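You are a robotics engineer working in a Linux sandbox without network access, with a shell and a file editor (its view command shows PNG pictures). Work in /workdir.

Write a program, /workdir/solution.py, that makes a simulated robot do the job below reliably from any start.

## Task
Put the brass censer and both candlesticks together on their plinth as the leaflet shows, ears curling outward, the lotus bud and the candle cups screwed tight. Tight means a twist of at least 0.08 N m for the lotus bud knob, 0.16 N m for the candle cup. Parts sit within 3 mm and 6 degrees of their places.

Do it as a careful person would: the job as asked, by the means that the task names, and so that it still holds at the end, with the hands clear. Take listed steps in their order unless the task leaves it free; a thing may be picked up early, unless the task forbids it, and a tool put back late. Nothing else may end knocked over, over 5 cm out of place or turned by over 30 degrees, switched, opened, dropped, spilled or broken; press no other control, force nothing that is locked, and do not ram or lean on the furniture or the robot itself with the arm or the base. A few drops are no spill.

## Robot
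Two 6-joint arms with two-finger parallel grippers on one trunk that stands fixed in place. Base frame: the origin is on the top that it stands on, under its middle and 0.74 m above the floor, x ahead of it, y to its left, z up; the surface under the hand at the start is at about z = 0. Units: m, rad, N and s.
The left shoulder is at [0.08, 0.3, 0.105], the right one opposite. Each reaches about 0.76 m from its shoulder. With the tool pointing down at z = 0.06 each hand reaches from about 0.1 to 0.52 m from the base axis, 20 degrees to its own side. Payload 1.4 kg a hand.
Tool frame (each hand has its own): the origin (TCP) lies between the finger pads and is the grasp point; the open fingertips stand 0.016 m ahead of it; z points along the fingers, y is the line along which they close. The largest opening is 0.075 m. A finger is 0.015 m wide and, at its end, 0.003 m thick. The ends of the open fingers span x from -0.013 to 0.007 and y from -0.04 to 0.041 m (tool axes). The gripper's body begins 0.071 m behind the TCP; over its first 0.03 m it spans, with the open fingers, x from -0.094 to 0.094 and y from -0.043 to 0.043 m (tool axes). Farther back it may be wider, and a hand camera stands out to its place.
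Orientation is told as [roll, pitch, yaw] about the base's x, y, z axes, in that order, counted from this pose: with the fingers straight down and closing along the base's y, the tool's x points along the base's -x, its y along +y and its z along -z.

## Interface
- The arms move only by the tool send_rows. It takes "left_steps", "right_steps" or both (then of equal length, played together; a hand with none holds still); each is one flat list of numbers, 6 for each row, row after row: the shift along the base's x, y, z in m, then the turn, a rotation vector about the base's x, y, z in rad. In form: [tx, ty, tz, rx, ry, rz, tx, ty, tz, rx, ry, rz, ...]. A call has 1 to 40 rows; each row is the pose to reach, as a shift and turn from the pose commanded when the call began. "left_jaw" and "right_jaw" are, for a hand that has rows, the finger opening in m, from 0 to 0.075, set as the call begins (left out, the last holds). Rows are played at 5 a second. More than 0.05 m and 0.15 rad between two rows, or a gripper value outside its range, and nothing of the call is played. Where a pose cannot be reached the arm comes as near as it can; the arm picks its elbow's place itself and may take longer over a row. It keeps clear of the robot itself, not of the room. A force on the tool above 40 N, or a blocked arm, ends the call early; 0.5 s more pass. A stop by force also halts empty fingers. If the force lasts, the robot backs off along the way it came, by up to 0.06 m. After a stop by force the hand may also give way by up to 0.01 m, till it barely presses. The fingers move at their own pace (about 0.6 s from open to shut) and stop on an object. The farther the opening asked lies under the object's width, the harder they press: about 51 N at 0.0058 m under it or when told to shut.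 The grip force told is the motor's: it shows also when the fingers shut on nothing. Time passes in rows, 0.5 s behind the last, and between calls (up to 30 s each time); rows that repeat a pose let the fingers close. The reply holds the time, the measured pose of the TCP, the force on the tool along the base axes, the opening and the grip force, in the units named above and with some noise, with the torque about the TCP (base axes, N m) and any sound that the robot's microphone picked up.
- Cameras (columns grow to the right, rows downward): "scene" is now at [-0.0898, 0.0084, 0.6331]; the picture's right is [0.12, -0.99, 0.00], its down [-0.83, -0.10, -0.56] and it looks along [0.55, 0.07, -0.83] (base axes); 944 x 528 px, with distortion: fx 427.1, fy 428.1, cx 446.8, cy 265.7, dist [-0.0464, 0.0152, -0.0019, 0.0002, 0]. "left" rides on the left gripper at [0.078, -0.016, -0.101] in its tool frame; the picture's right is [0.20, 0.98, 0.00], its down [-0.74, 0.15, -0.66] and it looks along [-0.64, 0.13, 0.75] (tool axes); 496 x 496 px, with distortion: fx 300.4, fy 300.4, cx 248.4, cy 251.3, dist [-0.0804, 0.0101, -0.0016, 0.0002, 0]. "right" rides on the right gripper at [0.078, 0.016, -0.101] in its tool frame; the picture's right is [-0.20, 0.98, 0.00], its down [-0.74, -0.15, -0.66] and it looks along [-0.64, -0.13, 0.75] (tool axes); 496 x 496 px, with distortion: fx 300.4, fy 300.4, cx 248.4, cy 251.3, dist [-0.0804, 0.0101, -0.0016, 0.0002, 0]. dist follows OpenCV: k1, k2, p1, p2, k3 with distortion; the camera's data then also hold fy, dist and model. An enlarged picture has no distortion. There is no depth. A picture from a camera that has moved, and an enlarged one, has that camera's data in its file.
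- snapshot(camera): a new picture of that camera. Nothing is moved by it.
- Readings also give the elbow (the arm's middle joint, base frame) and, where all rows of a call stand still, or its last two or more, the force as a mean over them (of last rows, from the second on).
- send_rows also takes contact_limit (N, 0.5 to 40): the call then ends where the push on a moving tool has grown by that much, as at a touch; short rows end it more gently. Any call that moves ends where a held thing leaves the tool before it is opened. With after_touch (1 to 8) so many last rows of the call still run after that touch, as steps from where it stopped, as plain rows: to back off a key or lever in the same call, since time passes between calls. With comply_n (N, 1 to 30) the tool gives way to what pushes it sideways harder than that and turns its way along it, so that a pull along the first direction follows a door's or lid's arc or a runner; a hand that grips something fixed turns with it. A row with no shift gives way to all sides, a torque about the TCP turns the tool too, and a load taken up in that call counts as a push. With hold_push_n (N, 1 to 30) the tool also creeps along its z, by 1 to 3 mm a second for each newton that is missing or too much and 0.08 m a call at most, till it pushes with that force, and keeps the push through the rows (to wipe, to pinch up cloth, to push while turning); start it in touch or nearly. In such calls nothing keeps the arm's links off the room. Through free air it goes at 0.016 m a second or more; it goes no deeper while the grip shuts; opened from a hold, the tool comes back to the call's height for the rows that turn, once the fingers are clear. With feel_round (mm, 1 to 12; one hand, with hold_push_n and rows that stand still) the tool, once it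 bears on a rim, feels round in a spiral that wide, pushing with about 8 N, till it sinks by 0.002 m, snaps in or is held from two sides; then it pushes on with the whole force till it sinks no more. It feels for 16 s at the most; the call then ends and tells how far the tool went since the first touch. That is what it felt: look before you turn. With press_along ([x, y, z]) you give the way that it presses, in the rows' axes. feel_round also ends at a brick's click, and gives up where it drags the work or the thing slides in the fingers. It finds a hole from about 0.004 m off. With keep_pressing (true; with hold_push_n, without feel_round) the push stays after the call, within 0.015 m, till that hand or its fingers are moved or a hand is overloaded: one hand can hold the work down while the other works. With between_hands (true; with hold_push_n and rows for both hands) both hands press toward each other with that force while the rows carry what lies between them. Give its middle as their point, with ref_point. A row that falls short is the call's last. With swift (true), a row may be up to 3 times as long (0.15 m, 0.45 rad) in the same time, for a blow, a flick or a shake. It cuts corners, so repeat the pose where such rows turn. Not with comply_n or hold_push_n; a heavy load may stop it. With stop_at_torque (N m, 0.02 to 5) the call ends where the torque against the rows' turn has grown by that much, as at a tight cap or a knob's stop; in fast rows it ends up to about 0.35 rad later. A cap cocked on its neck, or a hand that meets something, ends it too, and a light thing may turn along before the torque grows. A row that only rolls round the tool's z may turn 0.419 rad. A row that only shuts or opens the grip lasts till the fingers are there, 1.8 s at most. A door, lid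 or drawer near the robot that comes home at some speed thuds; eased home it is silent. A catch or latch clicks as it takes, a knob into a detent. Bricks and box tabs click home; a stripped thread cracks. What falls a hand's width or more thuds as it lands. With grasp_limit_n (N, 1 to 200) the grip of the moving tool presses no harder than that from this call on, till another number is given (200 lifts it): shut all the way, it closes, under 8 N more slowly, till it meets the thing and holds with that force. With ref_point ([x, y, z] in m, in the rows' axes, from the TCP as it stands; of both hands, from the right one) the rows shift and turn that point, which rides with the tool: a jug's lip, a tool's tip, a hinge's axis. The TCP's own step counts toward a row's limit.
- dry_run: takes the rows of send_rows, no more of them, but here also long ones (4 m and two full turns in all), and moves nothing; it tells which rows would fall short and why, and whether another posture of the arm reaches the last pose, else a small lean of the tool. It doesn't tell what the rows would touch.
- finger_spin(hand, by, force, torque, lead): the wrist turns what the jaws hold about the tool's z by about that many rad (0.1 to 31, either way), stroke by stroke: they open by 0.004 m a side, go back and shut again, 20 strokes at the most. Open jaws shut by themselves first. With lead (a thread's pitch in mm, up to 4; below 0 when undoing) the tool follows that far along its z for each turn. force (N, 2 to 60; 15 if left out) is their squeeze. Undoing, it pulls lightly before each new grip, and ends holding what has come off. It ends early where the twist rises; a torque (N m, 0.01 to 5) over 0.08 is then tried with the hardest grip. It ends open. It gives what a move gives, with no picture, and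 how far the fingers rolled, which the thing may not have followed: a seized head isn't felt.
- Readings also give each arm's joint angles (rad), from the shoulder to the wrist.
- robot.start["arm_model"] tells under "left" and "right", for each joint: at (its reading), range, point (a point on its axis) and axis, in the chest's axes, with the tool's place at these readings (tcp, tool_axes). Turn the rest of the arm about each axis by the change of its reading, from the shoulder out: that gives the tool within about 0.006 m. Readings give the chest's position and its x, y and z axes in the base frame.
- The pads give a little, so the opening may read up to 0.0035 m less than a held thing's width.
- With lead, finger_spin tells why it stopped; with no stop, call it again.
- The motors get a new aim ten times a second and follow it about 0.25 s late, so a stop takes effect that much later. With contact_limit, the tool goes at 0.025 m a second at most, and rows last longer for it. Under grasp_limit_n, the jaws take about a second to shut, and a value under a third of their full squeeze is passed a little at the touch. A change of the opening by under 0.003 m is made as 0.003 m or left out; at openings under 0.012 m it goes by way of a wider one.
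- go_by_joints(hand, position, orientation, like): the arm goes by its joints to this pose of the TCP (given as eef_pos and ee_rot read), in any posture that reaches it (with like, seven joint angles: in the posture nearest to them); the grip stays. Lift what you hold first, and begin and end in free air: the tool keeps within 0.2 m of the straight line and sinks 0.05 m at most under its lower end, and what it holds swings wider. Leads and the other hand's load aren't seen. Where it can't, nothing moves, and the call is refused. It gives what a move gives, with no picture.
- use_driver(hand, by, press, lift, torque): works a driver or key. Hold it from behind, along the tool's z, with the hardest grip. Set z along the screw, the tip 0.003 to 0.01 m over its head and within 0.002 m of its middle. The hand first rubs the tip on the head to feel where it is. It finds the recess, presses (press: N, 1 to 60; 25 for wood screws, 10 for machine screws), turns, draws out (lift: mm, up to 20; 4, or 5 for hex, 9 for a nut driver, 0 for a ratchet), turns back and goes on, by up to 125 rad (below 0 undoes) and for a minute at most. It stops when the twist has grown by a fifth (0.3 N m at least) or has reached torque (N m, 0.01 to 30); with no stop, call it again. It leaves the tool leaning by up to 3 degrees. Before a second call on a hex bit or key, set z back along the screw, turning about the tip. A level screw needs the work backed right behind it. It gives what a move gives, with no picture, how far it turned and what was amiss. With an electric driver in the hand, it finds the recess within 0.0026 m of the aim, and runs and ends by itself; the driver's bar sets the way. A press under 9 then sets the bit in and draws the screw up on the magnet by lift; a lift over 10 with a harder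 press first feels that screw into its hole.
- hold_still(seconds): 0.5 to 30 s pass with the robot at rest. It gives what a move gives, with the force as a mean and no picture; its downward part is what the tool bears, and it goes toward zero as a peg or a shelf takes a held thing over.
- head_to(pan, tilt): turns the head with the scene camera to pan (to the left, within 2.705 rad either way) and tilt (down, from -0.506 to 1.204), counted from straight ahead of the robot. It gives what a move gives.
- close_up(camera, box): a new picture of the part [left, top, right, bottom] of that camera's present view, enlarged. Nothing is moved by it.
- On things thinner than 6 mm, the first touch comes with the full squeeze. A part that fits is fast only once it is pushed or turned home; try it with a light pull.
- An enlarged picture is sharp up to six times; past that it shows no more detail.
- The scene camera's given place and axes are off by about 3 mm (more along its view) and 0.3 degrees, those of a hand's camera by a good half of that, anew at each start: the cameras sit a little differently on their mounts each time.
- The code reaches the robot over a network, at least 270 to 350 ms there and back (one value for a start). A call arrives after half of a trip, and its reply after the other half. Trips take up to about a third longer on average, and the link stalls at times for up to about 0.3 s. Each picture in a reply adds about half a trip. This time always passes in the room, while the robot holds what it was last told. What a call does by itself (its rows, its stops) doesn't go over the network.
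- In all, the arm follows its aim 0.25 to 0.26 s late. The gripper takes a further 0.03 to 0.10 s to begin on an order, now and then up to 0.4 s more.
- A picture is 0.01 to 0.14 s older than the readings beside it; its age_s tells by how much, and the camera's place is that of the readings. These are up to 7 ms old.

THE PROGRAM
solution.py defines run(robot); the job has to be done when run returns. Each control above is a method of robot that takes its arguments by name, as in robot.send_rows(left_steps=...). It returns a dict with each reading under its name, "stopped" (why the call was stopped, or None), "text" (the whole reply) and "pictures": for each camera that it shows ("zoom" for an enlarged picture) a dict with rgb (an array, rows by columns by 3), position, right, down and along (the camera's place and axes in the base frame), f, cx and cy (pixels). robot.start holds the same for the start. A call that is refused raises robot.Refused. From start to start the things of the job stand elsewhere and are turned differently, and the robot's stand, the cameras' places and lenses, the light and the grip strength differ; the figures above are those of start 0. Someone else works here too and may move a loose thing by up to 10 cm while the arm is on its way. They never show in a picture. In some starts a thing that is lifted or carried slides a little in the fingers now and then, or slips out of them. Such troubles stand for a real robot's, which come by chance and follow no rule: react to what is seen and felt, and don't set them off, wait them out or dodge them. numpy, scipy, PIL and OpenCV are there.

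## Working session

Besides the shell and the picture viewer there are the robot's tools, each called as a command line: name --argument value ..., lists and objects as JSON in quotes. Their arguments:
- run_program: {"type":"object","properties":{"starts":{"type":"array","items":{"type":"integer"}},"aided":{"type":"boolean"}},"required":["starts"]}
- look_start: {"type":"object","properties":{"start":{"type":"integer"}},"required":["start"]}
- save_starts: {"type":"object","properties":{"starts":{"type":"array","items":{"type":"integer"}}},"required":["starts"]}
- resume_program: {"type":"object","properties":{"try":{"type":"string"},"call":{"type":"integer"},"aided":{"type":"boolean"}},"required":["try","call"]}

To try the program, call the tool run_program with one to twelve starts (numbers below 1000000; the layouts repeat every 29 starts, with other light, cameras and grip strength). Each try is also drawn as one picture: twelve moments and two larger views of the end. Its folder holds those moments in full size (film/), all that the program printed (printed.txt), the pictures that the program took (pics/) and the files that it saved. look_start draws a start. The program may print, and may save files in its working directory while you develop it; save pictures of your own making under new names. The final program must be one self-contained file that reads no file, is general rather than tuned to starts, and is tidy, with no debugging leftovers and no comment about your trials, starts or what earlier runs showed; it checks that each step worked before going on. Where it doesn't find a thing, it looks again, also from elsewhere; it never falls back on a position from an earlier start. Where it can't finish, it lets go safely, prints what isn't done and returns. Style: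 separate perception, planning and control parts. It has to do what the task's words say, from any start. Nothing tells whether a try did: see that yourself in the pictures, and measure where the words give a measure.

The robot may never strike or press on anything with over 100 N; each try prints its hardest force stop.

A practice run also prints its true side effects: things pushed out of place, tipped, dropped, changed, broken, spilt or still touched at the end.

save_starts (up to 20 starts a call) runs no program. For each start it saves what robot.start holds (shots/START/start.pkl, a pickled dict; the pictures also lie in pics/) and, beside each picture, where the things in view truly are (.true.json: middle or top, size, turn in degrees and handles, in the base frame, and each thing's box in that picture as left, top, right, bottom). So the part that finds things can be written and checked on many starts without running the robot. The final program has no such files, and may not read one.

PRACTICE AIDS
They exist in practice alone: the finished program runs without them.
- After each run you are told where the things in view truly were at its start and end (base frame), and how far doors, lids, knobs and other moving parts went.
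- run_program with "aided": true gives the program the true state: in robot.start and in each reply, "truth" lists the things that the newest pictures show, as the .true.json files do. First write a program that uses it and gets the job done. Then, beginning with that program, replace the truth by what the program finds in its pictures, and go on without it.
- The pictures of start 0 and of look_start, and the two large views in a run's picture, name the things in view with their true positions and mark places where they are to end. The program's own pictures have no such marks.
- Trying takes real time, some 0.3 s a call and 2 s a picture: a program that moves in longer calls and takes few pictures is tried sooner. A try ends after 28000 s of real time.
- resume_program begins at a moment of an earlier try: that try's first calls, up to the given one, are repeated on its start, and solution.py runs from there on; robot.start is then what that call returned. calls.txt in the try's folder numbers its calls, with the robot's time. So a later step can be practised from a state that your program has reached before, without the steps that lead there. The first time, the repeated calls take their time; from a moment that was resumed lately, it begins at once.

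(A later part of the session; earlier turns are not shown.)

run_program --starts '[261,263,278,279,282,284]'

```text
start 261: the program ran to its end; ended at 2233 s after 1229 calls; force stops 0; side effects: none; picture: runs/042_start261/film.png
truly, at the start (base frame, m): altar plinth middle [0.258, -0.02, 0.013], turned -12.0 degrees; censer stand middle [0.333, 0.228, 0.028], turned -26.0 degrees; censer bowl middle [0.136, 0.492, 0.038], turned 87.0 degrees; censer ear middle [0.241, -0.176, 0.048], turned -89.0 degrees; censer ear middle [0.286, -0.176, 0.048], turned -89.0 degrees; censer lid middle [0.286, -0.295, 0.022], turned 179.0 degrees; candlestick foot middle [0.364, 0.338, 0.074], turned -110.0 degrees; fluted stem middle [0.266, 0.534, 0.025], turned 1.0 degrees; drip pan middle [0.442, 0.466, 0.008], turned 101.0 degrees; plain neck middle [0.219, 0.461, 0.019], turned -104.0 degrees; candlestick foot middle [0.422, 0.123, 0.074], turned 23.0 degrees; drip pan middle [0.424, -0.419, 0.008], turned 66.0 degrees; plain neck middle [0.47, -0.305, 0.019], turned 178.0 degrees; lotus bud knob middle [0.526, -0.255, 0.013], turned 107.0 degrees; candle cup middle [0.182, 0.21, 0.017], turned 177.0 degrees; candle cup middle [0.419, -0.195, 0.017], turned -109.0 degrees
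truly, at the end (base frame, m): altar plinth middle [0.258, -0.02, 0.013], turned -12.0 degrees; censer stand middle [0.258, -0.019, 0.048], turned -12.0 degrees; censer bowl middle [0.258, -0.019, 0.103], turned -12.0 degrees; censer ear middle [0.193, -0.007, 0.139], turned 168.0 degrees; censer ear middle [0.323, -0.033, 0.139], turned -12.0 degrees; censer lid middle [0.259, -0.02, 0.155], turned 118.0 degrees; candlestick foot middle [0.129, 0.008, 0.094], turned 115.0 degrees; fluted stem middle [0.13, 0.008, 0.081], turned 174.0 degrees; drip pan middle [0.129, 0.008, 0.114], turned -60.0 degrees; plain neck middle [0.129, 0.008, 0.141], turned 36.0 degrees; candlestick foot middle [0.387, -0.046, 0.094], turned -81.0 degrees; fluted stem middle [0.387, -0.046, 0.081], turned 154.0 degrees; drip pan middle [0.387, -0.046, 0.114], turned 79.0 degrees; plain neck middle [0.387, -0.046, 0.141], turned 119.0 degrees; lotus bud knob middle [0.259, -0.02, 0.188], turned 164.0 degrees; candle cup middle [0.129, 0.008, 0.177], turned 110.0 degrees
The censer and both candlesticks are assembled on the plinth.

start 263: the program ran to its end; ended at 2550 s after 1353 calls; force stops 0; side effects: none; picture: runs/042_start263/film.png
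truly, at the start (base frame, m): altar plinth middle [0.321, 0.36, 0.013], turned 7.0 degrees; censer stand middle [0.318, 0.138, 0.028], turned 127.0 degrees; censer bowl middle [0.294, 0.562, 0.038], turned -7.0 degrees; censer ear middle [0.166, 0.056, 0.048], turned -92.0 degrees; censer ear middle [0.211, 0.054, 0.048], turned -92.0 degrees; censer lid middle [0.197, -0.166, 0.022], turned 82.0 degrees; fluted stem middle [0.139, 0.638, 0.025], turned 72.0 degrees; drip pan middle [0.511, 0.563, 0.008], turned -171.0 degrees; plain neck middle [0.125, 0.468, 0.019], turned -67.0 degrees; candlestick foot middle [0.462, 0.129, 0.074], turned -99.0 degrees; fluted stem middle [0.159, 0.134, 0.025], turned -6.0 degrees; drip pan middle [0.593, -0.068, 0.008], turned -56.0 degrees; plain neck middle [0.339, -0.08, 0.019], turned 103.0 degrees; lotus bud knob middle [0.426, 0.058, 0.013], turned -92.0 degrees; candle cup middle [0.203, 0.778, 0.017], turned 53.0 degrees; candle cup middle [0.423, -0.108, 0.017], turned 116.0 degrees
truly, at the end (base frame, m): altar plinth middle [0.321, 0.36, 0.013], turned 7.0 degrees; censer stand middle [0.319, 0.361, 0.048], turned -173.0 degrees; censer bowl middle [0.319, 0.361, 0.103], turned 7.0 degrees; censer ear middle [0.385, 0.369, 0.139], turned 7.0 degrees; censer ear middle [0.253, 0.353, 0.139], turned -173.0 degrees; censer lid middle [0.319, 0.36, 0.155], turned 67.0 degrees; candlestick foot middle [0.452, 0.376, 0.094], turned -5.0 degrees; fluted stem middle [0.452, 0.376, 0.081], turned -91.0 degrees; drip pan middle [0.19, 0.346, 0.114], turned 170.0 degrees; plain neck middle [0.19, 0.346, 0.141], turned -130.0 degrees; candlestick foot middle [0.19, 0.346, 0.094], turned -162.0 degrees; fluted stem middle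 [0.19, 0.346, 0.081], turned -53.0 degrees; drip pan middle [0.452, 0.377, 0.114], turned -55.0 degrees; plain neck middle [0.452, 0.377, 0.141], turned 102.0 degrees; lotus bud knob middle [0.319, 0.36, 0.188], turned 91.0 degrees; candle cup middle [0.452, 0.376, 0.177], turned -80.0 degrees
Setback: the drip pan slipped out of the fingers.
The censer and both candlesticks are assembled on the plinth.

start 278: the program ran to its end; ended at 2104 s after 1174 calls; force stops 0; side effects: none; picture: runs/042_start278/film.png
truly, at the start (base frame, m): altar plinth middle [0.322, -0.057, 0.013], turned -82.0 degrees; censer stand middle [0.399, -0.319, 0.028], turned -126.0 degrees; censer bowl middle [0.189, 0.235, 0.038], turned -69.0 degrees; censer ear middle [0.267, -0.302, 0.048], turned -94.0 degrees; censer ear middle [0.312, -0.305, 0.048], turned -94.0 degrees; censer lid middle [0.166, -0.428, 0.022], turned -40.0 degrees; candlestick foot middle [0.187, -0.058, 0.074], turned -162.0 degrees; fluted stem middle [0.435, 0.326, 0.025], turned -74.0 degrees; drip pan middle [0.377, 0.201, 0.008], turned 78.0 degrees; plain neck middle [0.461, 0.193, 0.019], turned -119.0 degrees; candlestick foot middle [0.089, -0.125, 0.074], turned -11.0 degrees; fluted stem middle [0.378, -0.444, 0.025], turned 2.0 degrees; drip pan middle [0.488, -0.456, 0.008], turned -166.0 degrees; plain neck middle [0.133, -0.504, 0.019], turned 96.0 degrees; lotus bud knob middle [0.445, -0.107, 0.013], turned -96.0 degrees; candle cup middle [0.153, 0.449, 0.017], turned 116.0 degrees
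truly, at the end (base frame, m): altar plinth middle [0.322, -0.056, 0.013], turned -82.0 degrees; censer stand middle [0.322, -0.056, 0.048], turned -82.0 degrees; censer bowl middle [0.321, -0.056, 0.103], turned -82.0 degrees; censer ear middle [0.312, 0.01, 0.139], turned 98.0 degrees; censer ear middle [0.331, -0.122, 0.139], turned -82.0 degrees; censer lid middle [0.322, -0.056, 0.155], turned -147.0 degrees; candlestick foot middle [0.304, 0.076, 0.094], turned 95.0 degrees; fluted stem middle [0.304, 0.075, 0.081], turned 32.0 degrees; drip pan middle [0.304, 0.075, 0.114], turned -116.0 degrees; plain neck middle [0.304, 0.075, 0.141], turned 14.0 degrees; candlestick foot middle [0.34, -0.187, 0.094], turned -14.0 degrees; fluted stem middle [0.34, -0.187, 0.081], turned -63.0 degrees; drip pan middle [0.34, -0.187, 0.114], turned 84.0 degrees; plain neck middle [0.34, -0.187, 0.141], turned 75.0 degrees; lotus bud knob middle [0.322, -0.056, 0.188], turned 117.0 degrees; candle cup middle [0.304, 0.076, 0.177], turned 177.0 degrees
Setback: the censer stand is not where it was.
Setback: the lotus bud needs another grasp.
The censer and both candlesticks are assembled on the plinth.

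start 279: the program ran to its end; ended at 2122 s after 1139 calls; force stops 0; side effects: none; picture: runs/042_start279/film.png
truly, at the start (base frame, m): altar plinth middle [0.297, 0.165, 0.013], turned -91.0 degrees; censer stand middle [0.405, 0.145, 0.028], turned -97.0 degrees; censer bowl middle [0.285, 0.512, 0.038], turned -70.0 degrees; censer ear middle [0.246, -0.133, 0.048], turned -90.0 degrees; censer ear middle [0.291, -0.132, 0.048], turned -90.0 degrees; censer lid middle [0.569, -0.183, 0.022], turned -95.0 degrees; candlestick foot middle [0.433, 0.279, 0.074], turned 29.0 degrees; fluted stem middle [0.125, 0.495, 0.025], turned 109.0 degrees; drip pan middle [0.456, 0.399, 0.008], turned 151.0 degrees; plain neck middle [0.5, 0.595, 0.019], turned 119.0 degrees; candlestick foot middle [0.091, 0.076, 0.074], turned 115.0 degrees; fluted stem middle [0.444, -0.079, 0.025], turned 47.0 degrees; drip pan middle [0.371, -0.169, 0.008], turned -106.0 degrees; plain neck middle [0.529, -0.087, 0.019], turned 139.0 degrees; lotus bud knob middle [0.401, 0.04, 0.013], turned 87.0 degrees; candle cup middle [0.534, 0.531, 0.017], turned 112.0 degrees
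truly, at the end (base frame, m): altar plinth middle [0.297, 0.165, 0.013], turned -91.0 degrees; censer stand middle [0.297, 0.166, 0.048], turned -91.0 degrees; censer bowl middle [0.297, 0.165, 0.103], turned -91.0 degrees; censer ear middle [0.298, 0.232, 0.139], turned 89.0 degrees; censer ear middle [0.296, 0.099, 0.139], turned -91.0 degrees; censer lid middle [0.297, 0.165, 0.155], turned 129.0 degrees; candlestick foot middle [0.297, 0.297, 0.094], turned 155.0 degrees; fluted stem middle [0.295, 0.034, 0.081], turned 108.0 degrees; drip pan middle [0.298, 0.296, 0.114], turned -80.0 degrees; plain neck middle [0.298, 0.296, 0.141], turned -129.0 degrees; candlestick foot middle [0.295, 0.034, 0.094], turned 132.0 degrees; fluted stem middle [0.298, 0.297, 0.081], turned -155.0 degrees; drip pan middle [0.295, 0.033, 0.114], turned 93.0 degrees; plain neck middle [0.295, 0.034, 0.141], turned -25.0 degrees; lotus bud knob middle [0.297, 0.165, 0.188], turned -3.0 degrees; candle cup middle [0.297, 0.297, 0.177], turned -122.0 degrees
The censer and both candlesticks are assembled on the plinth.

start 282: the program ran to its end; ended at 2127 s after 1144 calls; force stops 0; side effects: none; picture: runs/042_start282/film.png
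truly, at the start (base frame, m): altar plinth middle [0.28, 0.05, 0.013], turned -89.0 degrees; censer stand middle [0.409, 0.126, 0.028], turned -154.0 degrees; censer bowl middle [0.296, 0.543, 0.038], turned 128.0 degrees; censer ear middle [0.28, -0.197, 0.048], turned -84.0 degrees; censer ear middle [0.325, -0.193, 0.048], turned -84.0 degrees; censer lid middle [0.134, -0.065, 0.022], turned 145.0 degrees; candlestick foot middle [0.129, 0.101, 0.074], turned -65.0 degrees; fluted stem middle [0.3, 0.428, 0.025], turned -77.0 degrees; drip pan middle [0.429, 0.28, 0.008], turned 97.0 degrees; plain neck middle [0.53, 0.36, 0.019], turned 21.0 degrees; candlestick foot middle [0.461, -0.078, 0.074], turned -173.0 degrees; fluted stem middle [0.384, -0.151, 0.025], turned -105.0 degrees; drip pan middle [0.321, -0.431, 0.008], turned -180.0 degrees; plain neck middle [0.541, -0.152, 0.019], turned -29.0 degrees; lotus bud knob middle [0.165, -0.186, 0.013], turned 178.0 degrees; candle cup middle [0.309, 0.336, 0.017], turned -164.0 degrees
truly, at the end (base frame, m): altar plinth middle [0.28, 0.05, 0.013], turned -89.0 degrees; censer stand middle [0.28, 0.05, 0.048], turned -90.0 degrees; censer bowl middle [0.28, 0.05, 0.103], turned 90.0 degrees; censer ear middle [0.28, -0.017, 0.139], turned -90.0 degrees; censer ear middle [0.28, 0.116, 0.139], turned 90.0 degrees; censer lid middle [0.28, 0.05, 0.155], turned 57.0 degrees; candlestick foot middle [0.279, 0.182, 0.094], turned -34.0 degrees; fluted stem middle [0.28, 0.181, 0.081], turned 42.0 degrees; drip pan middle [0.28, 0.181, 0.114], turned -47.0 degrees; plain neck middle [0.281, -0.084, 0.141], turned -157.0 degrees; candlestick foot middle [0.281, -0.083, 0.094], turned 55.0 degrees; fluted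 stem middle [0.281, -0.083, 0.081], turned 136.0 degrees; drip pan middle [0.281, -0.084, 0.114], turned 108.0 degrees; plain neck middle [0.28, 0.182, 0.141], turned -151.0 degrees; lotus bud knob middle [0.28, 0.05, 0.188], turned 61.0 degrees; candle cup middle [0.279, 0.182, 0.177], turned 3.0 degrees
Setback: the drip pan slipped out of the fingers.
The censer and both candlesticks are assembled on the plinth.

start 284: the program ran to its end; ended at 2139 s after 1149 calls; force stops 0; side effects: none; picture: runs/042_start284/film.png
truly, at the start (base frame, m): altar plinth middle [0.29, -0.018, 0.013], turned -87.0 degrees; censer stand middle [0.43, -0.019, 0.028], turned -96.0 degrees; censer bowl middle [0.287, 0.244, 0.038], turned 15.0 degrees; censer ear middle [0.109, -0.158, 0.048], turned -115.0 degrees; censer ear middle [0.149, -0.177, 0.048], turned -115.0 degrees; censer lid middle [0.282, -0.529, 0.022], turned 5.0 degrees; candlestick foot middle [0.457, 0.153, 0.074], turned -157.0 degrees; fluted stem middle [0.367, 0.392, 0.025], turned -80.0 degrees; drip pan middle [0.526, 0.279, 0.008], turned -2.0 degrees; plain neck middle [0.445, 0.46, 0.019], turned 64.0 degrees; candlestick foot middle [0.155, -0.001, 0.074], turned -85.0 degrees; fluted stem middle [0.322, -0.431, 0.025], turned -151.0 degrees; drip pan middle [0.306, -0.285, 0.008], turned 86.0 degrees; lotus bud knob middle [0.408, -0.198, 0.013], turned 82.0 degrees; candle cup middle [0.499, 0.413, 0.017], turned -71.0 degrees; candle cup middle [0.191, -0.31, 0.017], turned -140.0 degrees
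truly, at the end (base frame, m): altar plinth middle [0.29, -0.018, 0.013], turned -87.0 degrees; censer stand middle [0.289, -0.019, 0.048], turned -88.0 degrees; censer bowl middle [0.29, -0.018, 0.103], turned -88.0 degrees; censer ear middle [0.287, 0.048, 0.139], turned 92.0 degrees; censer ear middle [0.292, -0.085, 0.139], turned -88.0 degrees; censer lid middle [0.289, -0.018, 0.155], turned 24.0 degrees; candlestick foot middle [0.285, 0.114, 0.094], turned 113.0 degrees; fluted stem middle [0.285, 0.113, 0.081], turned 162.0 degrees; drip pan middle [0.285, 0.114, 0.114], turned -119.0 degrees; plain neck middle [0.285, 0.114, 0.141], turned -99.0 degrees; candlestick foot middle [0.297, -0.149, 0.094], turned 130.0 degrees; fluted stem middle [0.297, -0.148, 0.081], turned -179.0 degrees; drip pan middle [0.297, -0.148, 0.114], turned 15.0 degrees; plain neck middle [0.297, -0.148, 0.141], turned -172.0 degrees; lotus bud knob middle [0.289, -0.018, 0.188], turned -150.0 degrees; candle cup middle [0.285, 0.114, 0.177], turned 175.0 degrees
The censer and both candlesticks are assembled on the plinth.
```

```bash
cd /workdir && md5sum solution.py dev/final_042.py && ls runs/042_start261 runs/042_start261/film && cat > dev/ends.py <<'E'
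import cv2,glob,sys,numpy as np
T=[]
for d in sorted(glob.glob(f'runs/{sys.argv[1]}_start*')):
    im=cv2.imread(sorted(glob.glob(d+'/film/11_*.png'))[0])
    b,g,r=[im[...,i].astype(float) for i in range(3)]
    m=((np.minimum(g,1.1*r)-b)/(g+b+16)>0.45)&(r>70)
    sc=cv2.blur(m.astype(np.float32),(150,100)); y,x=np.unravel_index(sc.argmax(),sc.shape)
    x0=int(np.clip(x-135,0,im.shape[1]-270)); y0=int(np.clip(y-105,0,im.shape[0]-210))
    t=cv2.resize(im[y0:y0+210,x0:x0+270],(594,462),interpolation=cv2.INTER_CUBIC); cv2.putText(t,d.split('start')[1],(5,25),0,0.8,(255,255,255),2); T.append(t)
cv2.imwrite(f'/tmp/ends_{sys.argv[1]}.png',np.vstack([np.hstack(T[i:i+3]) for i in range(0,len(T),3)]))
E
python3 dev/ends.py 042
cat > /tmp/meas42.py <<'E'
import numpy as np
R={261:((258,-20,-12),(258,-19,-12),(258,-19,-12),(193,-7,168),(323,-33,-12),(259,-20),(259,-20),(129,8),(130,8),(387,-46)),
263:((321,360,7),(319,361,-173),(319,361,7),(385,369,7),(253,353,-173),(319,360),(319,360),(452,376),(452,377),(190,346)),
278:((322,-56,-82),(322,-56,-82),(321,-56,-82),(312,10,98),(331,-122,-82),(322,-56),(322,-56),(304,76),(304,75),(340,-187)),
279:((297,165,-91),(297,166,-91),(297,165,-91),(298,232,89),(296,99,-91),(297,165),(297,165),(297,297),(295,34),(298,296),(298,297),(295,33)),
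282:((280,50,-89),(280,50,-90),(280,50,90),(280,-17,-90),(280,116,90),(280,50),(280,50),(279,182),(280,181),(281,-84),(281,-83),(280,182)),
284:((290,-18,-87),(289,-19,-88),(290,-18,-88),(287,48,92),(292,-85,-88),(289,-18),(289,-18),(285,114),(285,113),(297,-149),(297,-148))}
E
sed -n '/^N=/,$p' /tmp/meas39.py >> /tmp/meas42.py; python3 /tmp/meas42.py; grep -i -c "torque" runs/042_start*/calls.txt; grep -i "torque" runs/042_start261/calls.txt | cut -c1-160
```

```text
67a201f1d4cdf2a992c02c878d168a1c  solution.py
67a201f1d4cdf2a992c02c878d168a1c  dev/final_042.py
runs/042_start261:
calls.txt
film
film.png
pics
printed.txt
solution.py

runs/042_start261/film:
00_0s.png
01_87s.png
02_258s.png
03_424s.png
04_721s.png
05_1009s.png
06_1251s.png
07_1394s.png
08_1577s.png
09_1811s.png
10_2138s.png
11_2233s.png
261 worst mm 1.4 stick worst deg 0 ears outward True
263 worst mm 2.4 ear worst deg 0 ears outward True
278 worst mm 1.6 stick worst deg 0 ears outward True
279 worst mm 2.3 stick worst deg 0 ears outward True
282 worst mm 2.7 stick worst deg 1 ears outward True
284 worst mm 2.0 stick worst deg 1 ears outward True
runs/042_start261/calls.txt:0
runs/042_start263/calls.txt:0
runs/042_start278/calls.txt:0
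runs/042_start279/calls.txt:0
runs/042_start282/calls.txt:0
runs/042_start284/calls.txt:0
```

View /tmp/ends_042.png

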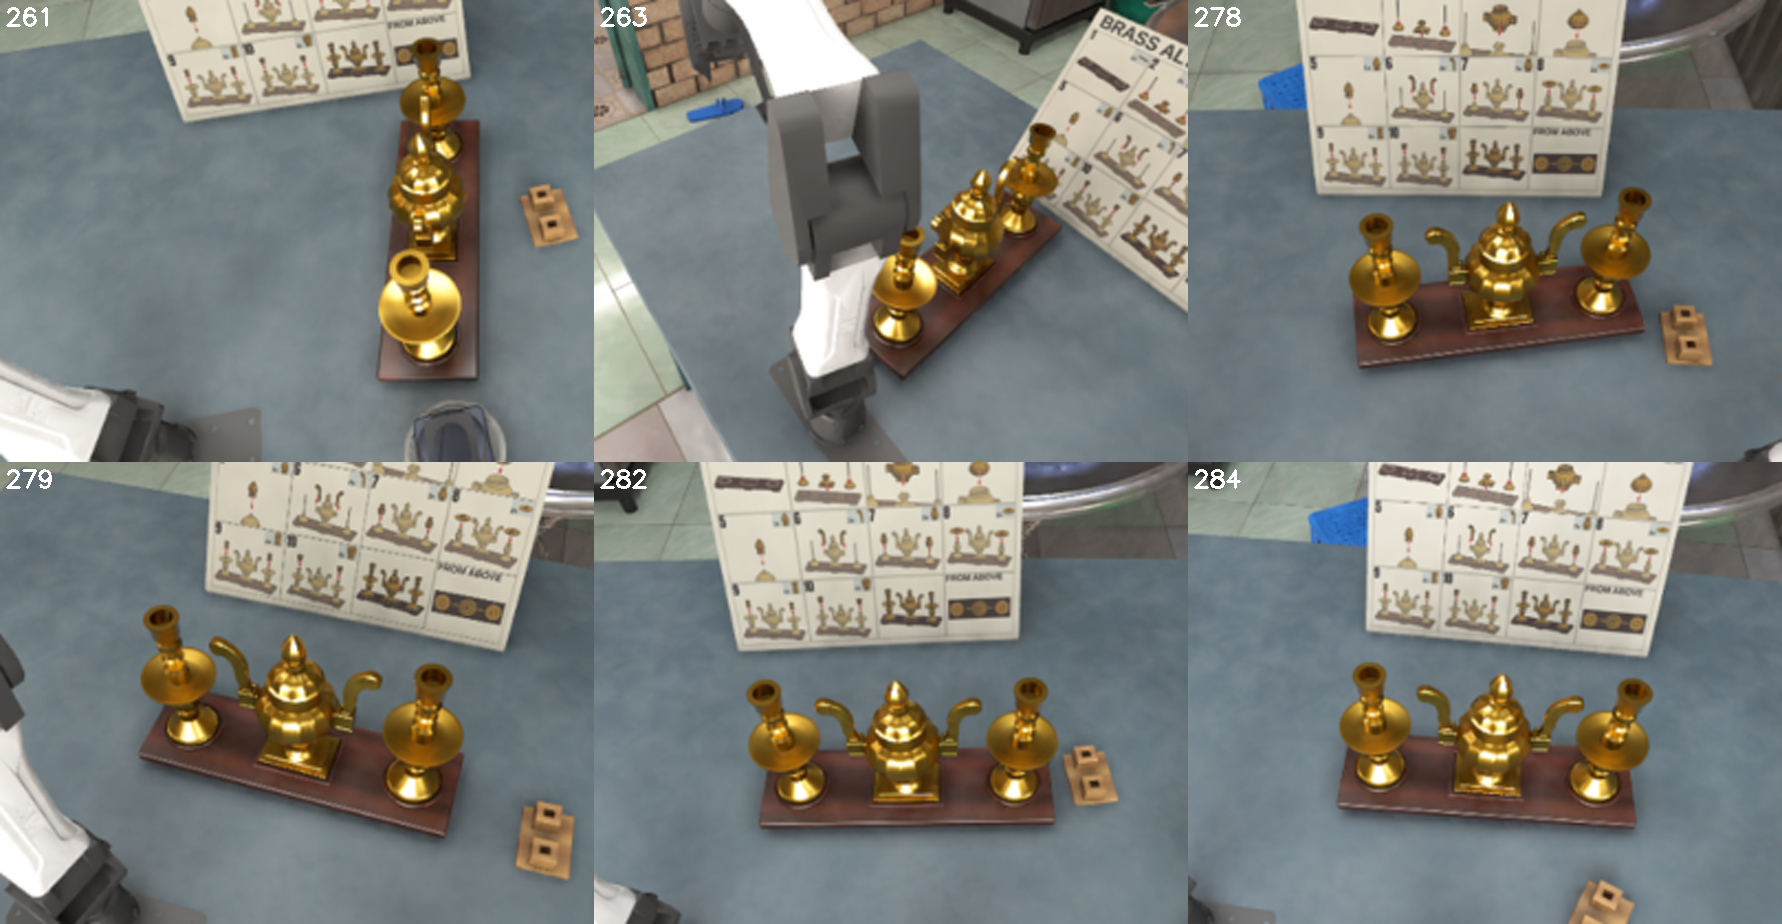

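```bash
cd /workdir && cut -d' ' -f4- runs/042_start261/calls.txt | sort | uniq -c; for d in runs/042_start*; do echo -n "$d: "; grep -i "stop" $d/calls.txt | awk '{printf "%d ", $2}'; echo; done
```

```text
    388 close_up
     16 dry_run
     11 go_by_joints
     21 head_to
    673 send_rows
    120 snapshot
runs/042_start261: 
runs/042_start263: 
runs/042_start278: 
runs/042_start279: 
runs/042_start282: 
runs/042_start284: 
```

run_program --starts '[285,287,288,266,272,280]'

```text
start 285: the program ran to its end; ended at 2188 s after 1209 calls; force stops 0; side effects: none; picture: runs/043_start285/film.png
truly, at the start (base frame, m): altar plinth middle [0.305, 0.283, 0.013], turned -86.0 degrees; censer stand middle [0.427, 0.194, 0.028], turned -95.0 degrees; censer bowl middle [0.305, 0.568, 0.038], turned -79.0 degrees; censer ear middle [0.289, 0.036, 0.048], turned -99.0 degrees; censer ear middle [0.334, 0.029, 0.048], turned -99.0 degrees; censer lid middle [0.298, -0.047, 0.022], turned 34.0 degrees; candlestick foot middle [0.561, 0.513, 0.074], turned -179.0 degrees; fluted stem middle [0.17, 0.55, 0.025], turned -97.0 degrees; drip pan middle [0.439, 0.492, 0.008], turned -1.0 degrees; plain neck middle [0.033, 0.562, 0.019], turned 153.0 degrees; candlestick foot middle [0.184, 0.326, 0.074], turned -15.0 degrees; fluted stem middle [0.394, -0.139, 0.025], turned -178.0 degrees; drip pan middle [0.187, -0.184, 0.008], turned 173.0 degrees; plain neck middle [0.474, -0.098, 0.019], turned -59.0 degrees; lotus bud knob middle [0.447, -0.037, 0.012], turned -19.0 degrees; candle cup middle [0.189, 0.776, 0.017], turned -114.0 degrees
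truly, at the end (base frame, m): altar plinth middle [0.305, 0.283, 0.013], turned -86.0 degrees; censer stand middle [0.304, 0.283, 0.048], turned -86.0 degrees; censer bowl middle [0.305, 0.283, 0.103], turned -85.0 degrees; censer ear middle [0.299, 0.349, 0.139], turned 95.0 degrees; censer ear middle [0.31, 0.217, 0.139], turned -85.0 degrees; censer lid middle [0.305, 0.282, 0.155], turned -84.0 degrees; candlestick foot middle [0.296, 0.415, 0.094], turned 107.0 degrees; fluted stem middle [0.296, 0.415, 0.081], turned -169.0 degrees; drip pan middle [0.296, 0.415, 0.114], turned -119.0 degrees; plain neck middle [0.313, 0.152, 0.141], turned -28.0 degrees; candlestick foot middle [0.314, 0.152, 0.094], turned 98.0 degrees; fluted stem middle [0.313, 0.151, 0.081], turned -168.0 degrees; drip pan middle [0.314, 0.152, 0.114], turned -147.0 degrees; plain neck middle [0.296, 0.415, 0.141], turned -86.0 degrees; lotus bud knob middle [0.305, 0.282, 0.188], turned 107.0 degrees; candle cup middle [0.314, 0.152, 0.177], turned 118.0 degrees
Setback: the right arm was stopped: out of reach.
The censer and both candlesticks are assembled on the plinth.

start 287: the program ran to its end; ended at 2307 s after 1289 calls; force stops 0; side effects: none; picture: runs/043_start287/film.png
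truly, at the start (base frame, m): altar plinth middle [0.287, 0.274, 0.013], turned -89.0 degrees; censer stand middle [0.411, 0.247, 0.028], turned 176.0 degrees; censer bowl middle [0.594, 0.639, 0.038], turned 130.0 degrees; censer ear middle [0.234, 0.035, 0.048], turned -104.0 degrees; censer ear middle [0.278, 0.024, 0.048], turned -104.0 degrees; censer lid middle [0.026, 0.134, 0.022], turned -173.0 degrees; candlestick foot middle [0.154, 0.563, 0.074], turned -69.0 degrees; fluted stem middle [0.449, 0.573, 0.025], turned -77.0 degrees; drip pan middle [0.418, 0.386, 0.008], turned -133.0 degrees; plain neck middle [0.206, 0.749, 0.019], turned 50.0 degrees; candlestick foot middle [0.415, 0.145, 0.074], turned -177.0 degrees; fluted stem middle [0.313, -0.134, 0.025], turned -98.0 degrees; drip pan middle [0.362, 0.008, 0.008], turned -85.0 degrees; plain neck middle [0.32, -0.186, 0.019], turned 8.0 degrees; lotus bud knob middle [0.486, 0.157, 0.012], turned 23.0 degrees; candle cup middle [0.256, -0.058, 0.017], turned 50.0 degrees
truly, at the end (base frame, m): altar plinth middle [0.287, 0.275, 0.013], turned -89.0 degrees; censer stand middle [0.287, 0.275, 0.048], turned 91.0 degrees; censer bowl middle [0.287, 0.275, 0.103], turned 91.0 degrees; censer ear middle [0.288, 0.209, 0.139], turned -89.0 degrees; censer ear middle [0.286, 0.342, 0.139], turned 91.0 degrees; censer lid middle [0.287, 0.276, 0.155], turned -167.0 degrees; candlestick foot middle [0.289, 0.144, 0.094], turned -131.0 degrees; fluted stem middle [0.286, 0.406, 0.081], turned 37.0 degrees; drip pan middle [0.287, 0.406, 0.114], turned 42.0 degrees; plain neck middle [0.287, 0.406, 0.141], turned 148.0 degrees; candlestick foot middle [0.286, 0.406, 0.094], turned 58.0 degrees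; fluted stem middle [0.289, 0.143, 0.081], turned 144.0 degrees; drip pan middle [0.289, 0.143, 0.114], turned 126.0 degrees; plain neck middle [0.289, 0.143, 0.141], turned -81.0 degrees; lotus bud knob middle [0.287, 0.276, 0.188], turned -127.0 degrees; candle cup middle [0.286, 0.406, 0.177], turned 54.0 degrees
Setback: the fingers have not shut on the censer ear.
Setback: things have been moved.
Setback: things have been moved.
The censer and both candlesticks are assembled on the plinth.

start 288: the program ran to its end; ended at 2287 s after 1196 calls; force stops 0; side effects: none; picture: runs/043_start288/film.png
truly, at the start (base frame, m): altar plinth middle [0.28, 0.14, 0.013], turned -90.0 degrees; censer stand middle [0.389, 0.374, 0.028], turned -174.0 degrees; censer bowl middle [0.154, 0.428, 0.038], turned 108.0 degrees; censer ear middle [0.133, -0.12, 0.048], turned -55.0 degrees; censer ear middle [0.17, -0.095, 0.048], turned -55.0 degrees; censer lid middle [0.301, -0.098, 0.022], turned -49.0 degrees; candlestick foot middle [0.405, 0.266, 0.074], turned 123.0 degrees; fluted stem middle [0.551, 0.568, 0.025], turned 7.0 degrees; drip pan middle [0.47, 0.483, 0.008], turned -176.0 degrees; plain neck middle [0.28, 0.627, 0.019], turned -53.0 degrees; candlestick foot middle [0.389, 0.091, 0.074], turned -1.0 degrees; fluted stem middle [0.468, -0.182, 0.025], turned 44.0 degrees; drip pan middle [0.431, -0.329, 0.008], turned -41.0 degrees; plain neck middle [0.457, 0.018, 0.019], turned -76.0 degrees; lotus bud knob middle [0.174, 0.126, 0.013], turned -132.0 degrees; candle cup middle [0.307, 0.481, 0.017], turned 9.0 degrees
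truly, at the end (base frame, m): altar plinth middle [0.28, 0.14, 0.013], turned -90.0 degrees; censer stand middle [0.279, 0.139, 0.048], turned 90.0 degrees; censer bowl middle [0.279, 0.14, 0.103], turned 90.0 degrees; censer ear middle [0.279, 0.074, 0.139], turned -90.0 degrees; censer ear middle [0.279, 0.206, 0.139], turned 90.0 degrees; censer lid middle [0.278, 0.141, 0.155], turned 141.0 degrees; candlestick foot middle [0.279, 0.272, 0.094], turned 50.0 degrees; fluted stem middle [0.28, 0.273, 0.081], turned -143.0 degrees; drip pan middle [0.28, 0.273, 0.114], turned 33.0 degrees; plain neck middle [0.28, 0.272, 0.141], turned 156.0 degrees; candlestick foot middle [0.281, 0.007, 0.094], turned -112.0 degrees; fluted stem middle [0.281, 0.008, 0.081], turned -6.0 degrees; drip pan middle [0.281, 0.008, 0.114], turned -90.0 degrees; plain neck middle [0.281, 0.008, 0.141], turned -159.0 degrees; lotus bud knob middle [0.278, 0.141, 0.188], turned 9.0 degrees; candle cup middle [0.281, 0.007, 0.177], turned -129.0 degrees
Setback: the right arm was stopped: out of reach.
The censer and both candlesticks are assembled on the plinth.

start 266: the program ran to its end; ended at 2299 s after 1172 calls; force stops 0; side effects: none; picture: runs/043_start266/film.png
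truly, at the start (base frame, m): altar plinth middle [0.275, -0.112, 0.013], turned -86.0 degrees; censer stand middle [0.415, -0.209, 0.028], turned 32.0 degrees; censer bowl middle [0.33, 0.378, 0.038], turned -65.0 degrees; censer ear middle [0.258, -0.369, 0.048], turned -74.0 degrees; censer ear middle [0.301, -0.356, 0.048], turned -74.0 degrees; censer lid middle [0.331, -0.689, 0.022], turned -137.0 degrees; candlestick foot middle [0.328, 0.132, 0.074], turned -121.0 degrees; fluted stem middle [0.052, 0.152, 0.025], turned 11.0 degrees; drip pan middle [0.499, 0.165, 0.008], turned -24.0 degrees; plain neck middle [0.372, -0.057, 0.019], turned 167.0 degrees; candlestick foot middle [0.123, -0.418, 0.074], turned 31.0 degrees; drip pan middle [0.545, -0.437, 0.008], turned -37.0 degrees; plain neck middle [0.157, -0.22, 0.019], turned -12.0 degrees; candle cup middle [0.451, 0.299, 0.017], turned 113.0 degrees; candle cup middle [0.407, -0.479, 0.017], turned -103.0 degrees; ear block middle [0.277, -0.353, 0.013], turned -74.0 degrees
truly, at the end (base frame, m): altar plinth middle [0.274, -0.112, 0.013], turned -86.0 degrees; censer stand middle [0.274, -0.111, 0.048], turned 94.0 degrees; censer bowl middle [0.274, -0.111, 0.103], turned -86.0 degrees; censer ear middle [0.269, -0.045, 0.139], turned 94.0 degrees; censer ear middle [0.278, -0.177, 0.139], turned -86.0 degrees; censer lid middle [0.273, -0.111, 0.155], turned 152.0 degrees; candlestick foot middle [0.265, 0.019, 0.094], turned -26.0 degrees; fluted stem middle [0.282, -0.243, 0.081], turned 136.0 degrees; drip pan middle [0.264, 0.019, 0.114], turned -149.0 degrees; plain neck middle [0.282, -0.243, 0.141], turned -72.0 degrees; candlestick foot middle [0.282, -0.243, 0.094], turned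 -43.0 degrees; fluted stem middle [0.264, 0.019, 0.081], turned -135.0 degrees; drip pan middle [0.282, -0.243, 0.114], turned -168.0 degrees; plain neck middle [0.264, 0.019, 0.141], turned -48.0 degrees; lotus bud knob middle [0.273, -0.111, 0.188], turned 90.0 degrees; candle cup middle [0.265, 0.019, 0.177], turned 18.0 degrees
The censer and both candlesticks are assembled on the plinth.

start 272: the program ran to its end; ended at 2283 s after 1205 calls; force stops 0; side effects: none; picture: runs/043_start272/film.png
truly, at the start (base frame, m): altar plinth middle [0.251, -0.205, 0.013], turned -95.0 degrees; censer stand middle [0.413, -0.254, 0.028], turned -64.0 degrees; censer bowl middle [0.26, 0.062, 0.038], turned 19.0 degrees; censer ear middle [0.113, -0.456, 0.048], turned -104.0 degrees; censer ear middle [0.156, -0.467, 0.048], turned -104.0 degrees; censer lid middle [0.107, -0.17, 0.022], turned -166.0 degrees; candlestick foot middle [0.393, -0.134, 0.074], turned -107.0 degrees; fluted stem middle [0.259, 0.304, 0.025], turned 153.0 degrees; drip pan middle [0.405, 0.048, 0.008], turned 15.0 degrees; plain neck middle [0.188, 0.246, 0.019], turned 19.0 degrees; candlestick foot middle [0.416, -0.357, 0.074], turned 171.0 degrees; fluted stem middle [0.193, -0.591, 0.025], turned -115.0 degrees; drip pan middle [0.349, -0.584, 0.008], turned 167.0 degrees; plain neck middle [0.008, -0.519, 0.019], turned -132.0 degrees; candle cup middle [0.356, 0.316, 0.017], turned -25.0 degrees; candle cup middle [0.291, -0.43, 0.017], turned 170.0 degrees
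truly, at the end (base frame, m): altar plinth middle [0.251, -0.205, 0.013], turned -95.0 degrees; censer stand middle [0.25, -0.206, 0.048], turned -95.0 degrees; censer bowl middle [0.25, -0.206, 0.103], turned -95.0 degrees; censer ear middle [0.255, -0.139, 0.139], turned 85.0 degrees; censer ear middle [0.243, -0.272, 0.139], turned -95.0 degrees; censer lid middle [0.25, -0.205, 0.155], turned 58.0 degrees; candlestick foot middle [0.263, -0.075, 0.094], turned 7.0 degrees; fluted stem middle [0.263, -0.075, 0.081], turned 147.0 degrees; drip pan middle [0.264, -0.074, 0.114], turned 83.0 degrees; plain neck middle [0.239, -0.336, 0.141], turned -126.0 degrees; candlestick foot middle [0.238, -0.336, 0.094], turned 101.0 degrees; fluted stem middle [0.238, -0.336, 0.081], turned -109.0 degrees; drip pan middle [0.239, -0.336, 0.114], turned 141.0 degrees; plain neck middle [0.264, -0.074, 0.141], turned 146.0 degrees; lotus bud knob middle [0.25, -0.205, 0.188], turned -74.0 degrees; candle cup middle [0.263, -0.075, 0.177], turned 44.0 degrees
Setback: the lotus bud is not where it was.
The censer and both candlesticks are assembled on the plinth.

start 280: the program ran to its end; ended at 2125 s after 1186 calls; force stops 0; side effects: none; picture: runs/043_start280/film.png
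truly, at the start (base frame, m): altar plinth middle [0.287, -0.131, 0.013], turned -90.0 degrees; censer stand middle [0.103, -0.168, 0.028], turned -37.0 degrees; censer bowl middle [0.217, 0.195, 0.038], turned -156.0 degrees; censer ear middle [0.26, -0.397, 0.048], turned -79.0 degrees; censer ear middle [0.304, -0.389, 0.048], turned -79.0 degrees; censer lid middle [0.342, -0.505, 0.022], turned 92.0 degrees; candlestick foot middle [0.556, 0.125, 0.074], turned 20.0 degrees; fluted stem middle [0.215, 0.317, 0.025], turned -97.0 degrees; drip pan middle [0.435, -0.035, 0.008], turned -74.0 degrees; plain neck middle [0.596, 0.24, 0.019], turned 18.0 degrees; candlestick foot middle [0.388, -0.221, 0.074], turned 88.0 degrees; drip pan middle [0.4, -0.405, 0.008], turned -98.0 degrees; plain neck middle [0.314, -0.59, 0.019], turned 62.0 degrees; lotus bud knob middle [0.153, -0.566, 0.012], turned -158.0 degrees; candle cup middle [0.346, 0.182, 0.017], turned -91.0 degrees; candle cup middle [0.482, -0.435, 0.017], turned 13.0 degrees
truly, at the end (base frame, m): altar plinth middle [0.286, -0.131, 0.013], turned -90.0 degrees; censer stand middle [0.286, -0.131, 0.048], turned -91.0 degrees; censer bowl middle [0.286, -0.131, 0.103], turned 90.0 degrees; censer ear middle [0.286, -0.064, 0.139], turned 90.0 degrees; censer ear middle [0.285, -0.197, 0.139], turned -90.0 degrees; censer lid middle [0.286, -0.13, 0.155], turned 172.0 degrees; candlestick foot middle [0.288, 0.001, 0.094], turned -82.0 degrees; fluted stem middle [0.285, -0.263, 0.081], turned 126.0 degrees; drip pan middle [0.288, 0.001, 0.114], turned -159.0 degrees; plain neck middle [0.288, 0.001, 0.141], turned -130.0 degrees; candlestick foot middle [0.285, -0.263, 0.094], turned -17.0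 degrees; fluted stem middle [0.288, 0.001, 0.081], turned -8.0 degrees; drip pan middle [0.285, -0.263, 0.114], turned -175.0 degrees; plain neck middle [0.285, -0.263, 0.141], turned 14.0 degrees; lotus bud knob middle [0.286, -0.13, 0.188], turned -56.0 degrees; candle cup middle [0.288, 0.001, 0.177], turned -174.0 degrees
Setback: the censer ear slid in the fingers.
The censer and both candlesticks are assembled on the plinth.
```

```bash
cd /workdir && python3 dev/ends.py 043
cat > /tmp/meas43.py <<'E'
import numpy as np
R={285:((305,283,-86),(304,283,-86),(305,283,-85),(299,349,95),(310,217,-85),(305,282),(305,282),(296,415),(313,152),(314,152),(313,151)),
287:((287,275,-89),(287,275,91),(287,275,91),(288,209,-89),(286,342,91),(287,276),(287,276),(289,144),(286,406),(287,406),(289,143)),
288:((280,140,-90),(279,139,90),(279,140,90),(279,74,-90),(279,206,90),(278,141),(278,141),(279,272),(280,273),(280,272),(281,7),(281,8)),
266:((274,-112,-86),(274,-111,94),(274,-111,-86),(269,-45,94),(278,-177,-86),(273,-111),(273,-111),(265,19),(282,-243),(264,19)),
272:((251,-205,-95),(250,-206,-95),(250,-206,-95),(255,-139,85),(243,-272,-95),(250,-205),(250,-205),(263,-75),(264,-74),(239,-336),(238,-336)),
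280:((286,-131,-90),(286,-131,-91),(286,-131,90),(286,-64,90),(285,-197,-90),(286,-130),(286,-130),(288,1),(285,-263))}
E
sed -n '/^N=/,$p' /tmp/meas39.py >> /tmp/meas43.py; python3 /tmp/meas43.py
for d in runs/04[23]_start*; do echo -n "$(basename $d): "; grep go_by_joints $d/calls.txt | awk '{printf "%d ", $2}'; echo; done
md5sum solution.py dev/final_042.py runs/04[23]_start*/solution.py | cut -c1-32 | sort | uniq -c
```

```text
285 worst mm 1.4 ear worst deg 1 ears outward True
287 worst mm 2.4 stick worst deg 0 ears outward True
288 worst mm 2.2 lid worst deg 0 ears outward True
266 worst mm 1.4 lid worst deg 0 ears outward True
272 worst mm 2.4 ear worst deg 0 ears outward True
280 worst mm 2.0 stick worst deg 1 ears outward True
042_start261: 3 10 906 914 920 1850 1858 1864 2181 2189 2195 
042_start263: 3 10 892 899 1450 2074 2082 2089 2491 2511 2518 
042_start278: 3 10 871 877 885 1735 1741 2062 2069 
042_start279: 3 10 830 837 1737 1744 2076 2083 
042_start282: 3 10 843 849 1191 1741 1748 2084 2091 
042_start284: 3 10 880 888 895 1763 1770 1777 2097 2103 
043_start266: 3 11 931 937 1885 1894 2228 2253 2260 
043_start272: 3 10 975 982 1881 1905 1913 2231 2239 2245 
043_start280: 3 10 820 826 1730 1737 2082 2089 
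043_start285: 3 10 511 841 850 1795 1801 1809 2139 2147 2153 
043_start287: 3 10 872 878 885 1911 1918 2265 2271 
043_start288: 2 4 11 631 926 933 1897 1904 1911 2234 2242 2248 
     14 67a201f1d4cdf2a992c02c878d168a1c
```

View /tmp/ends_043.png

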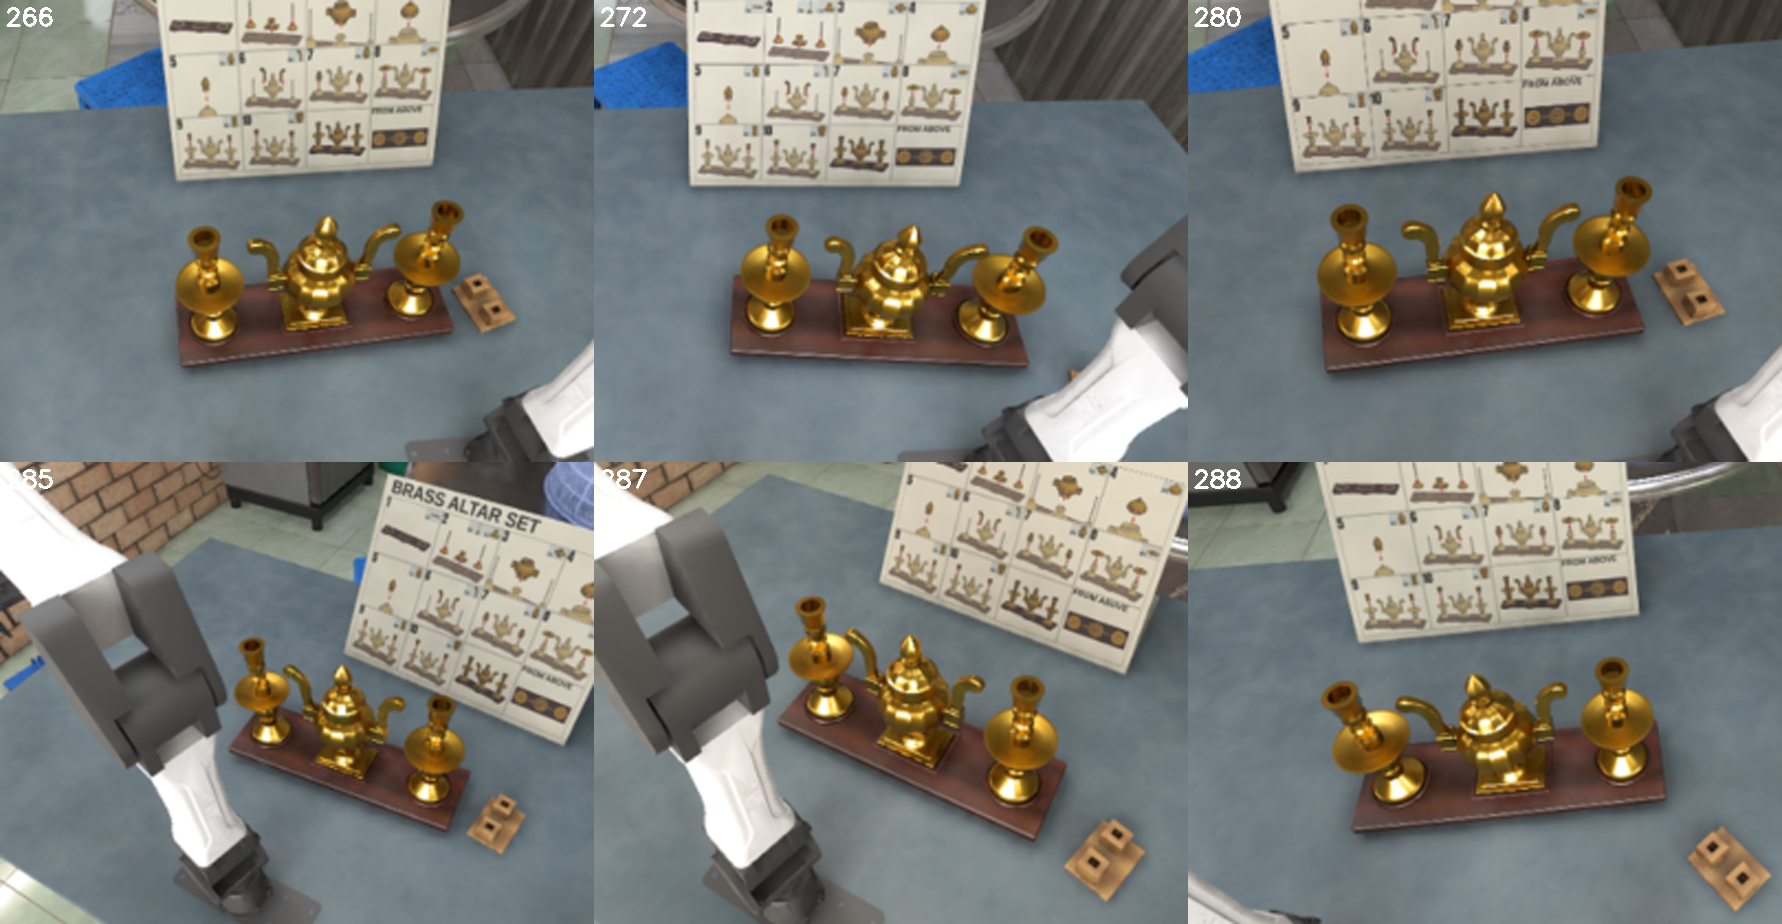

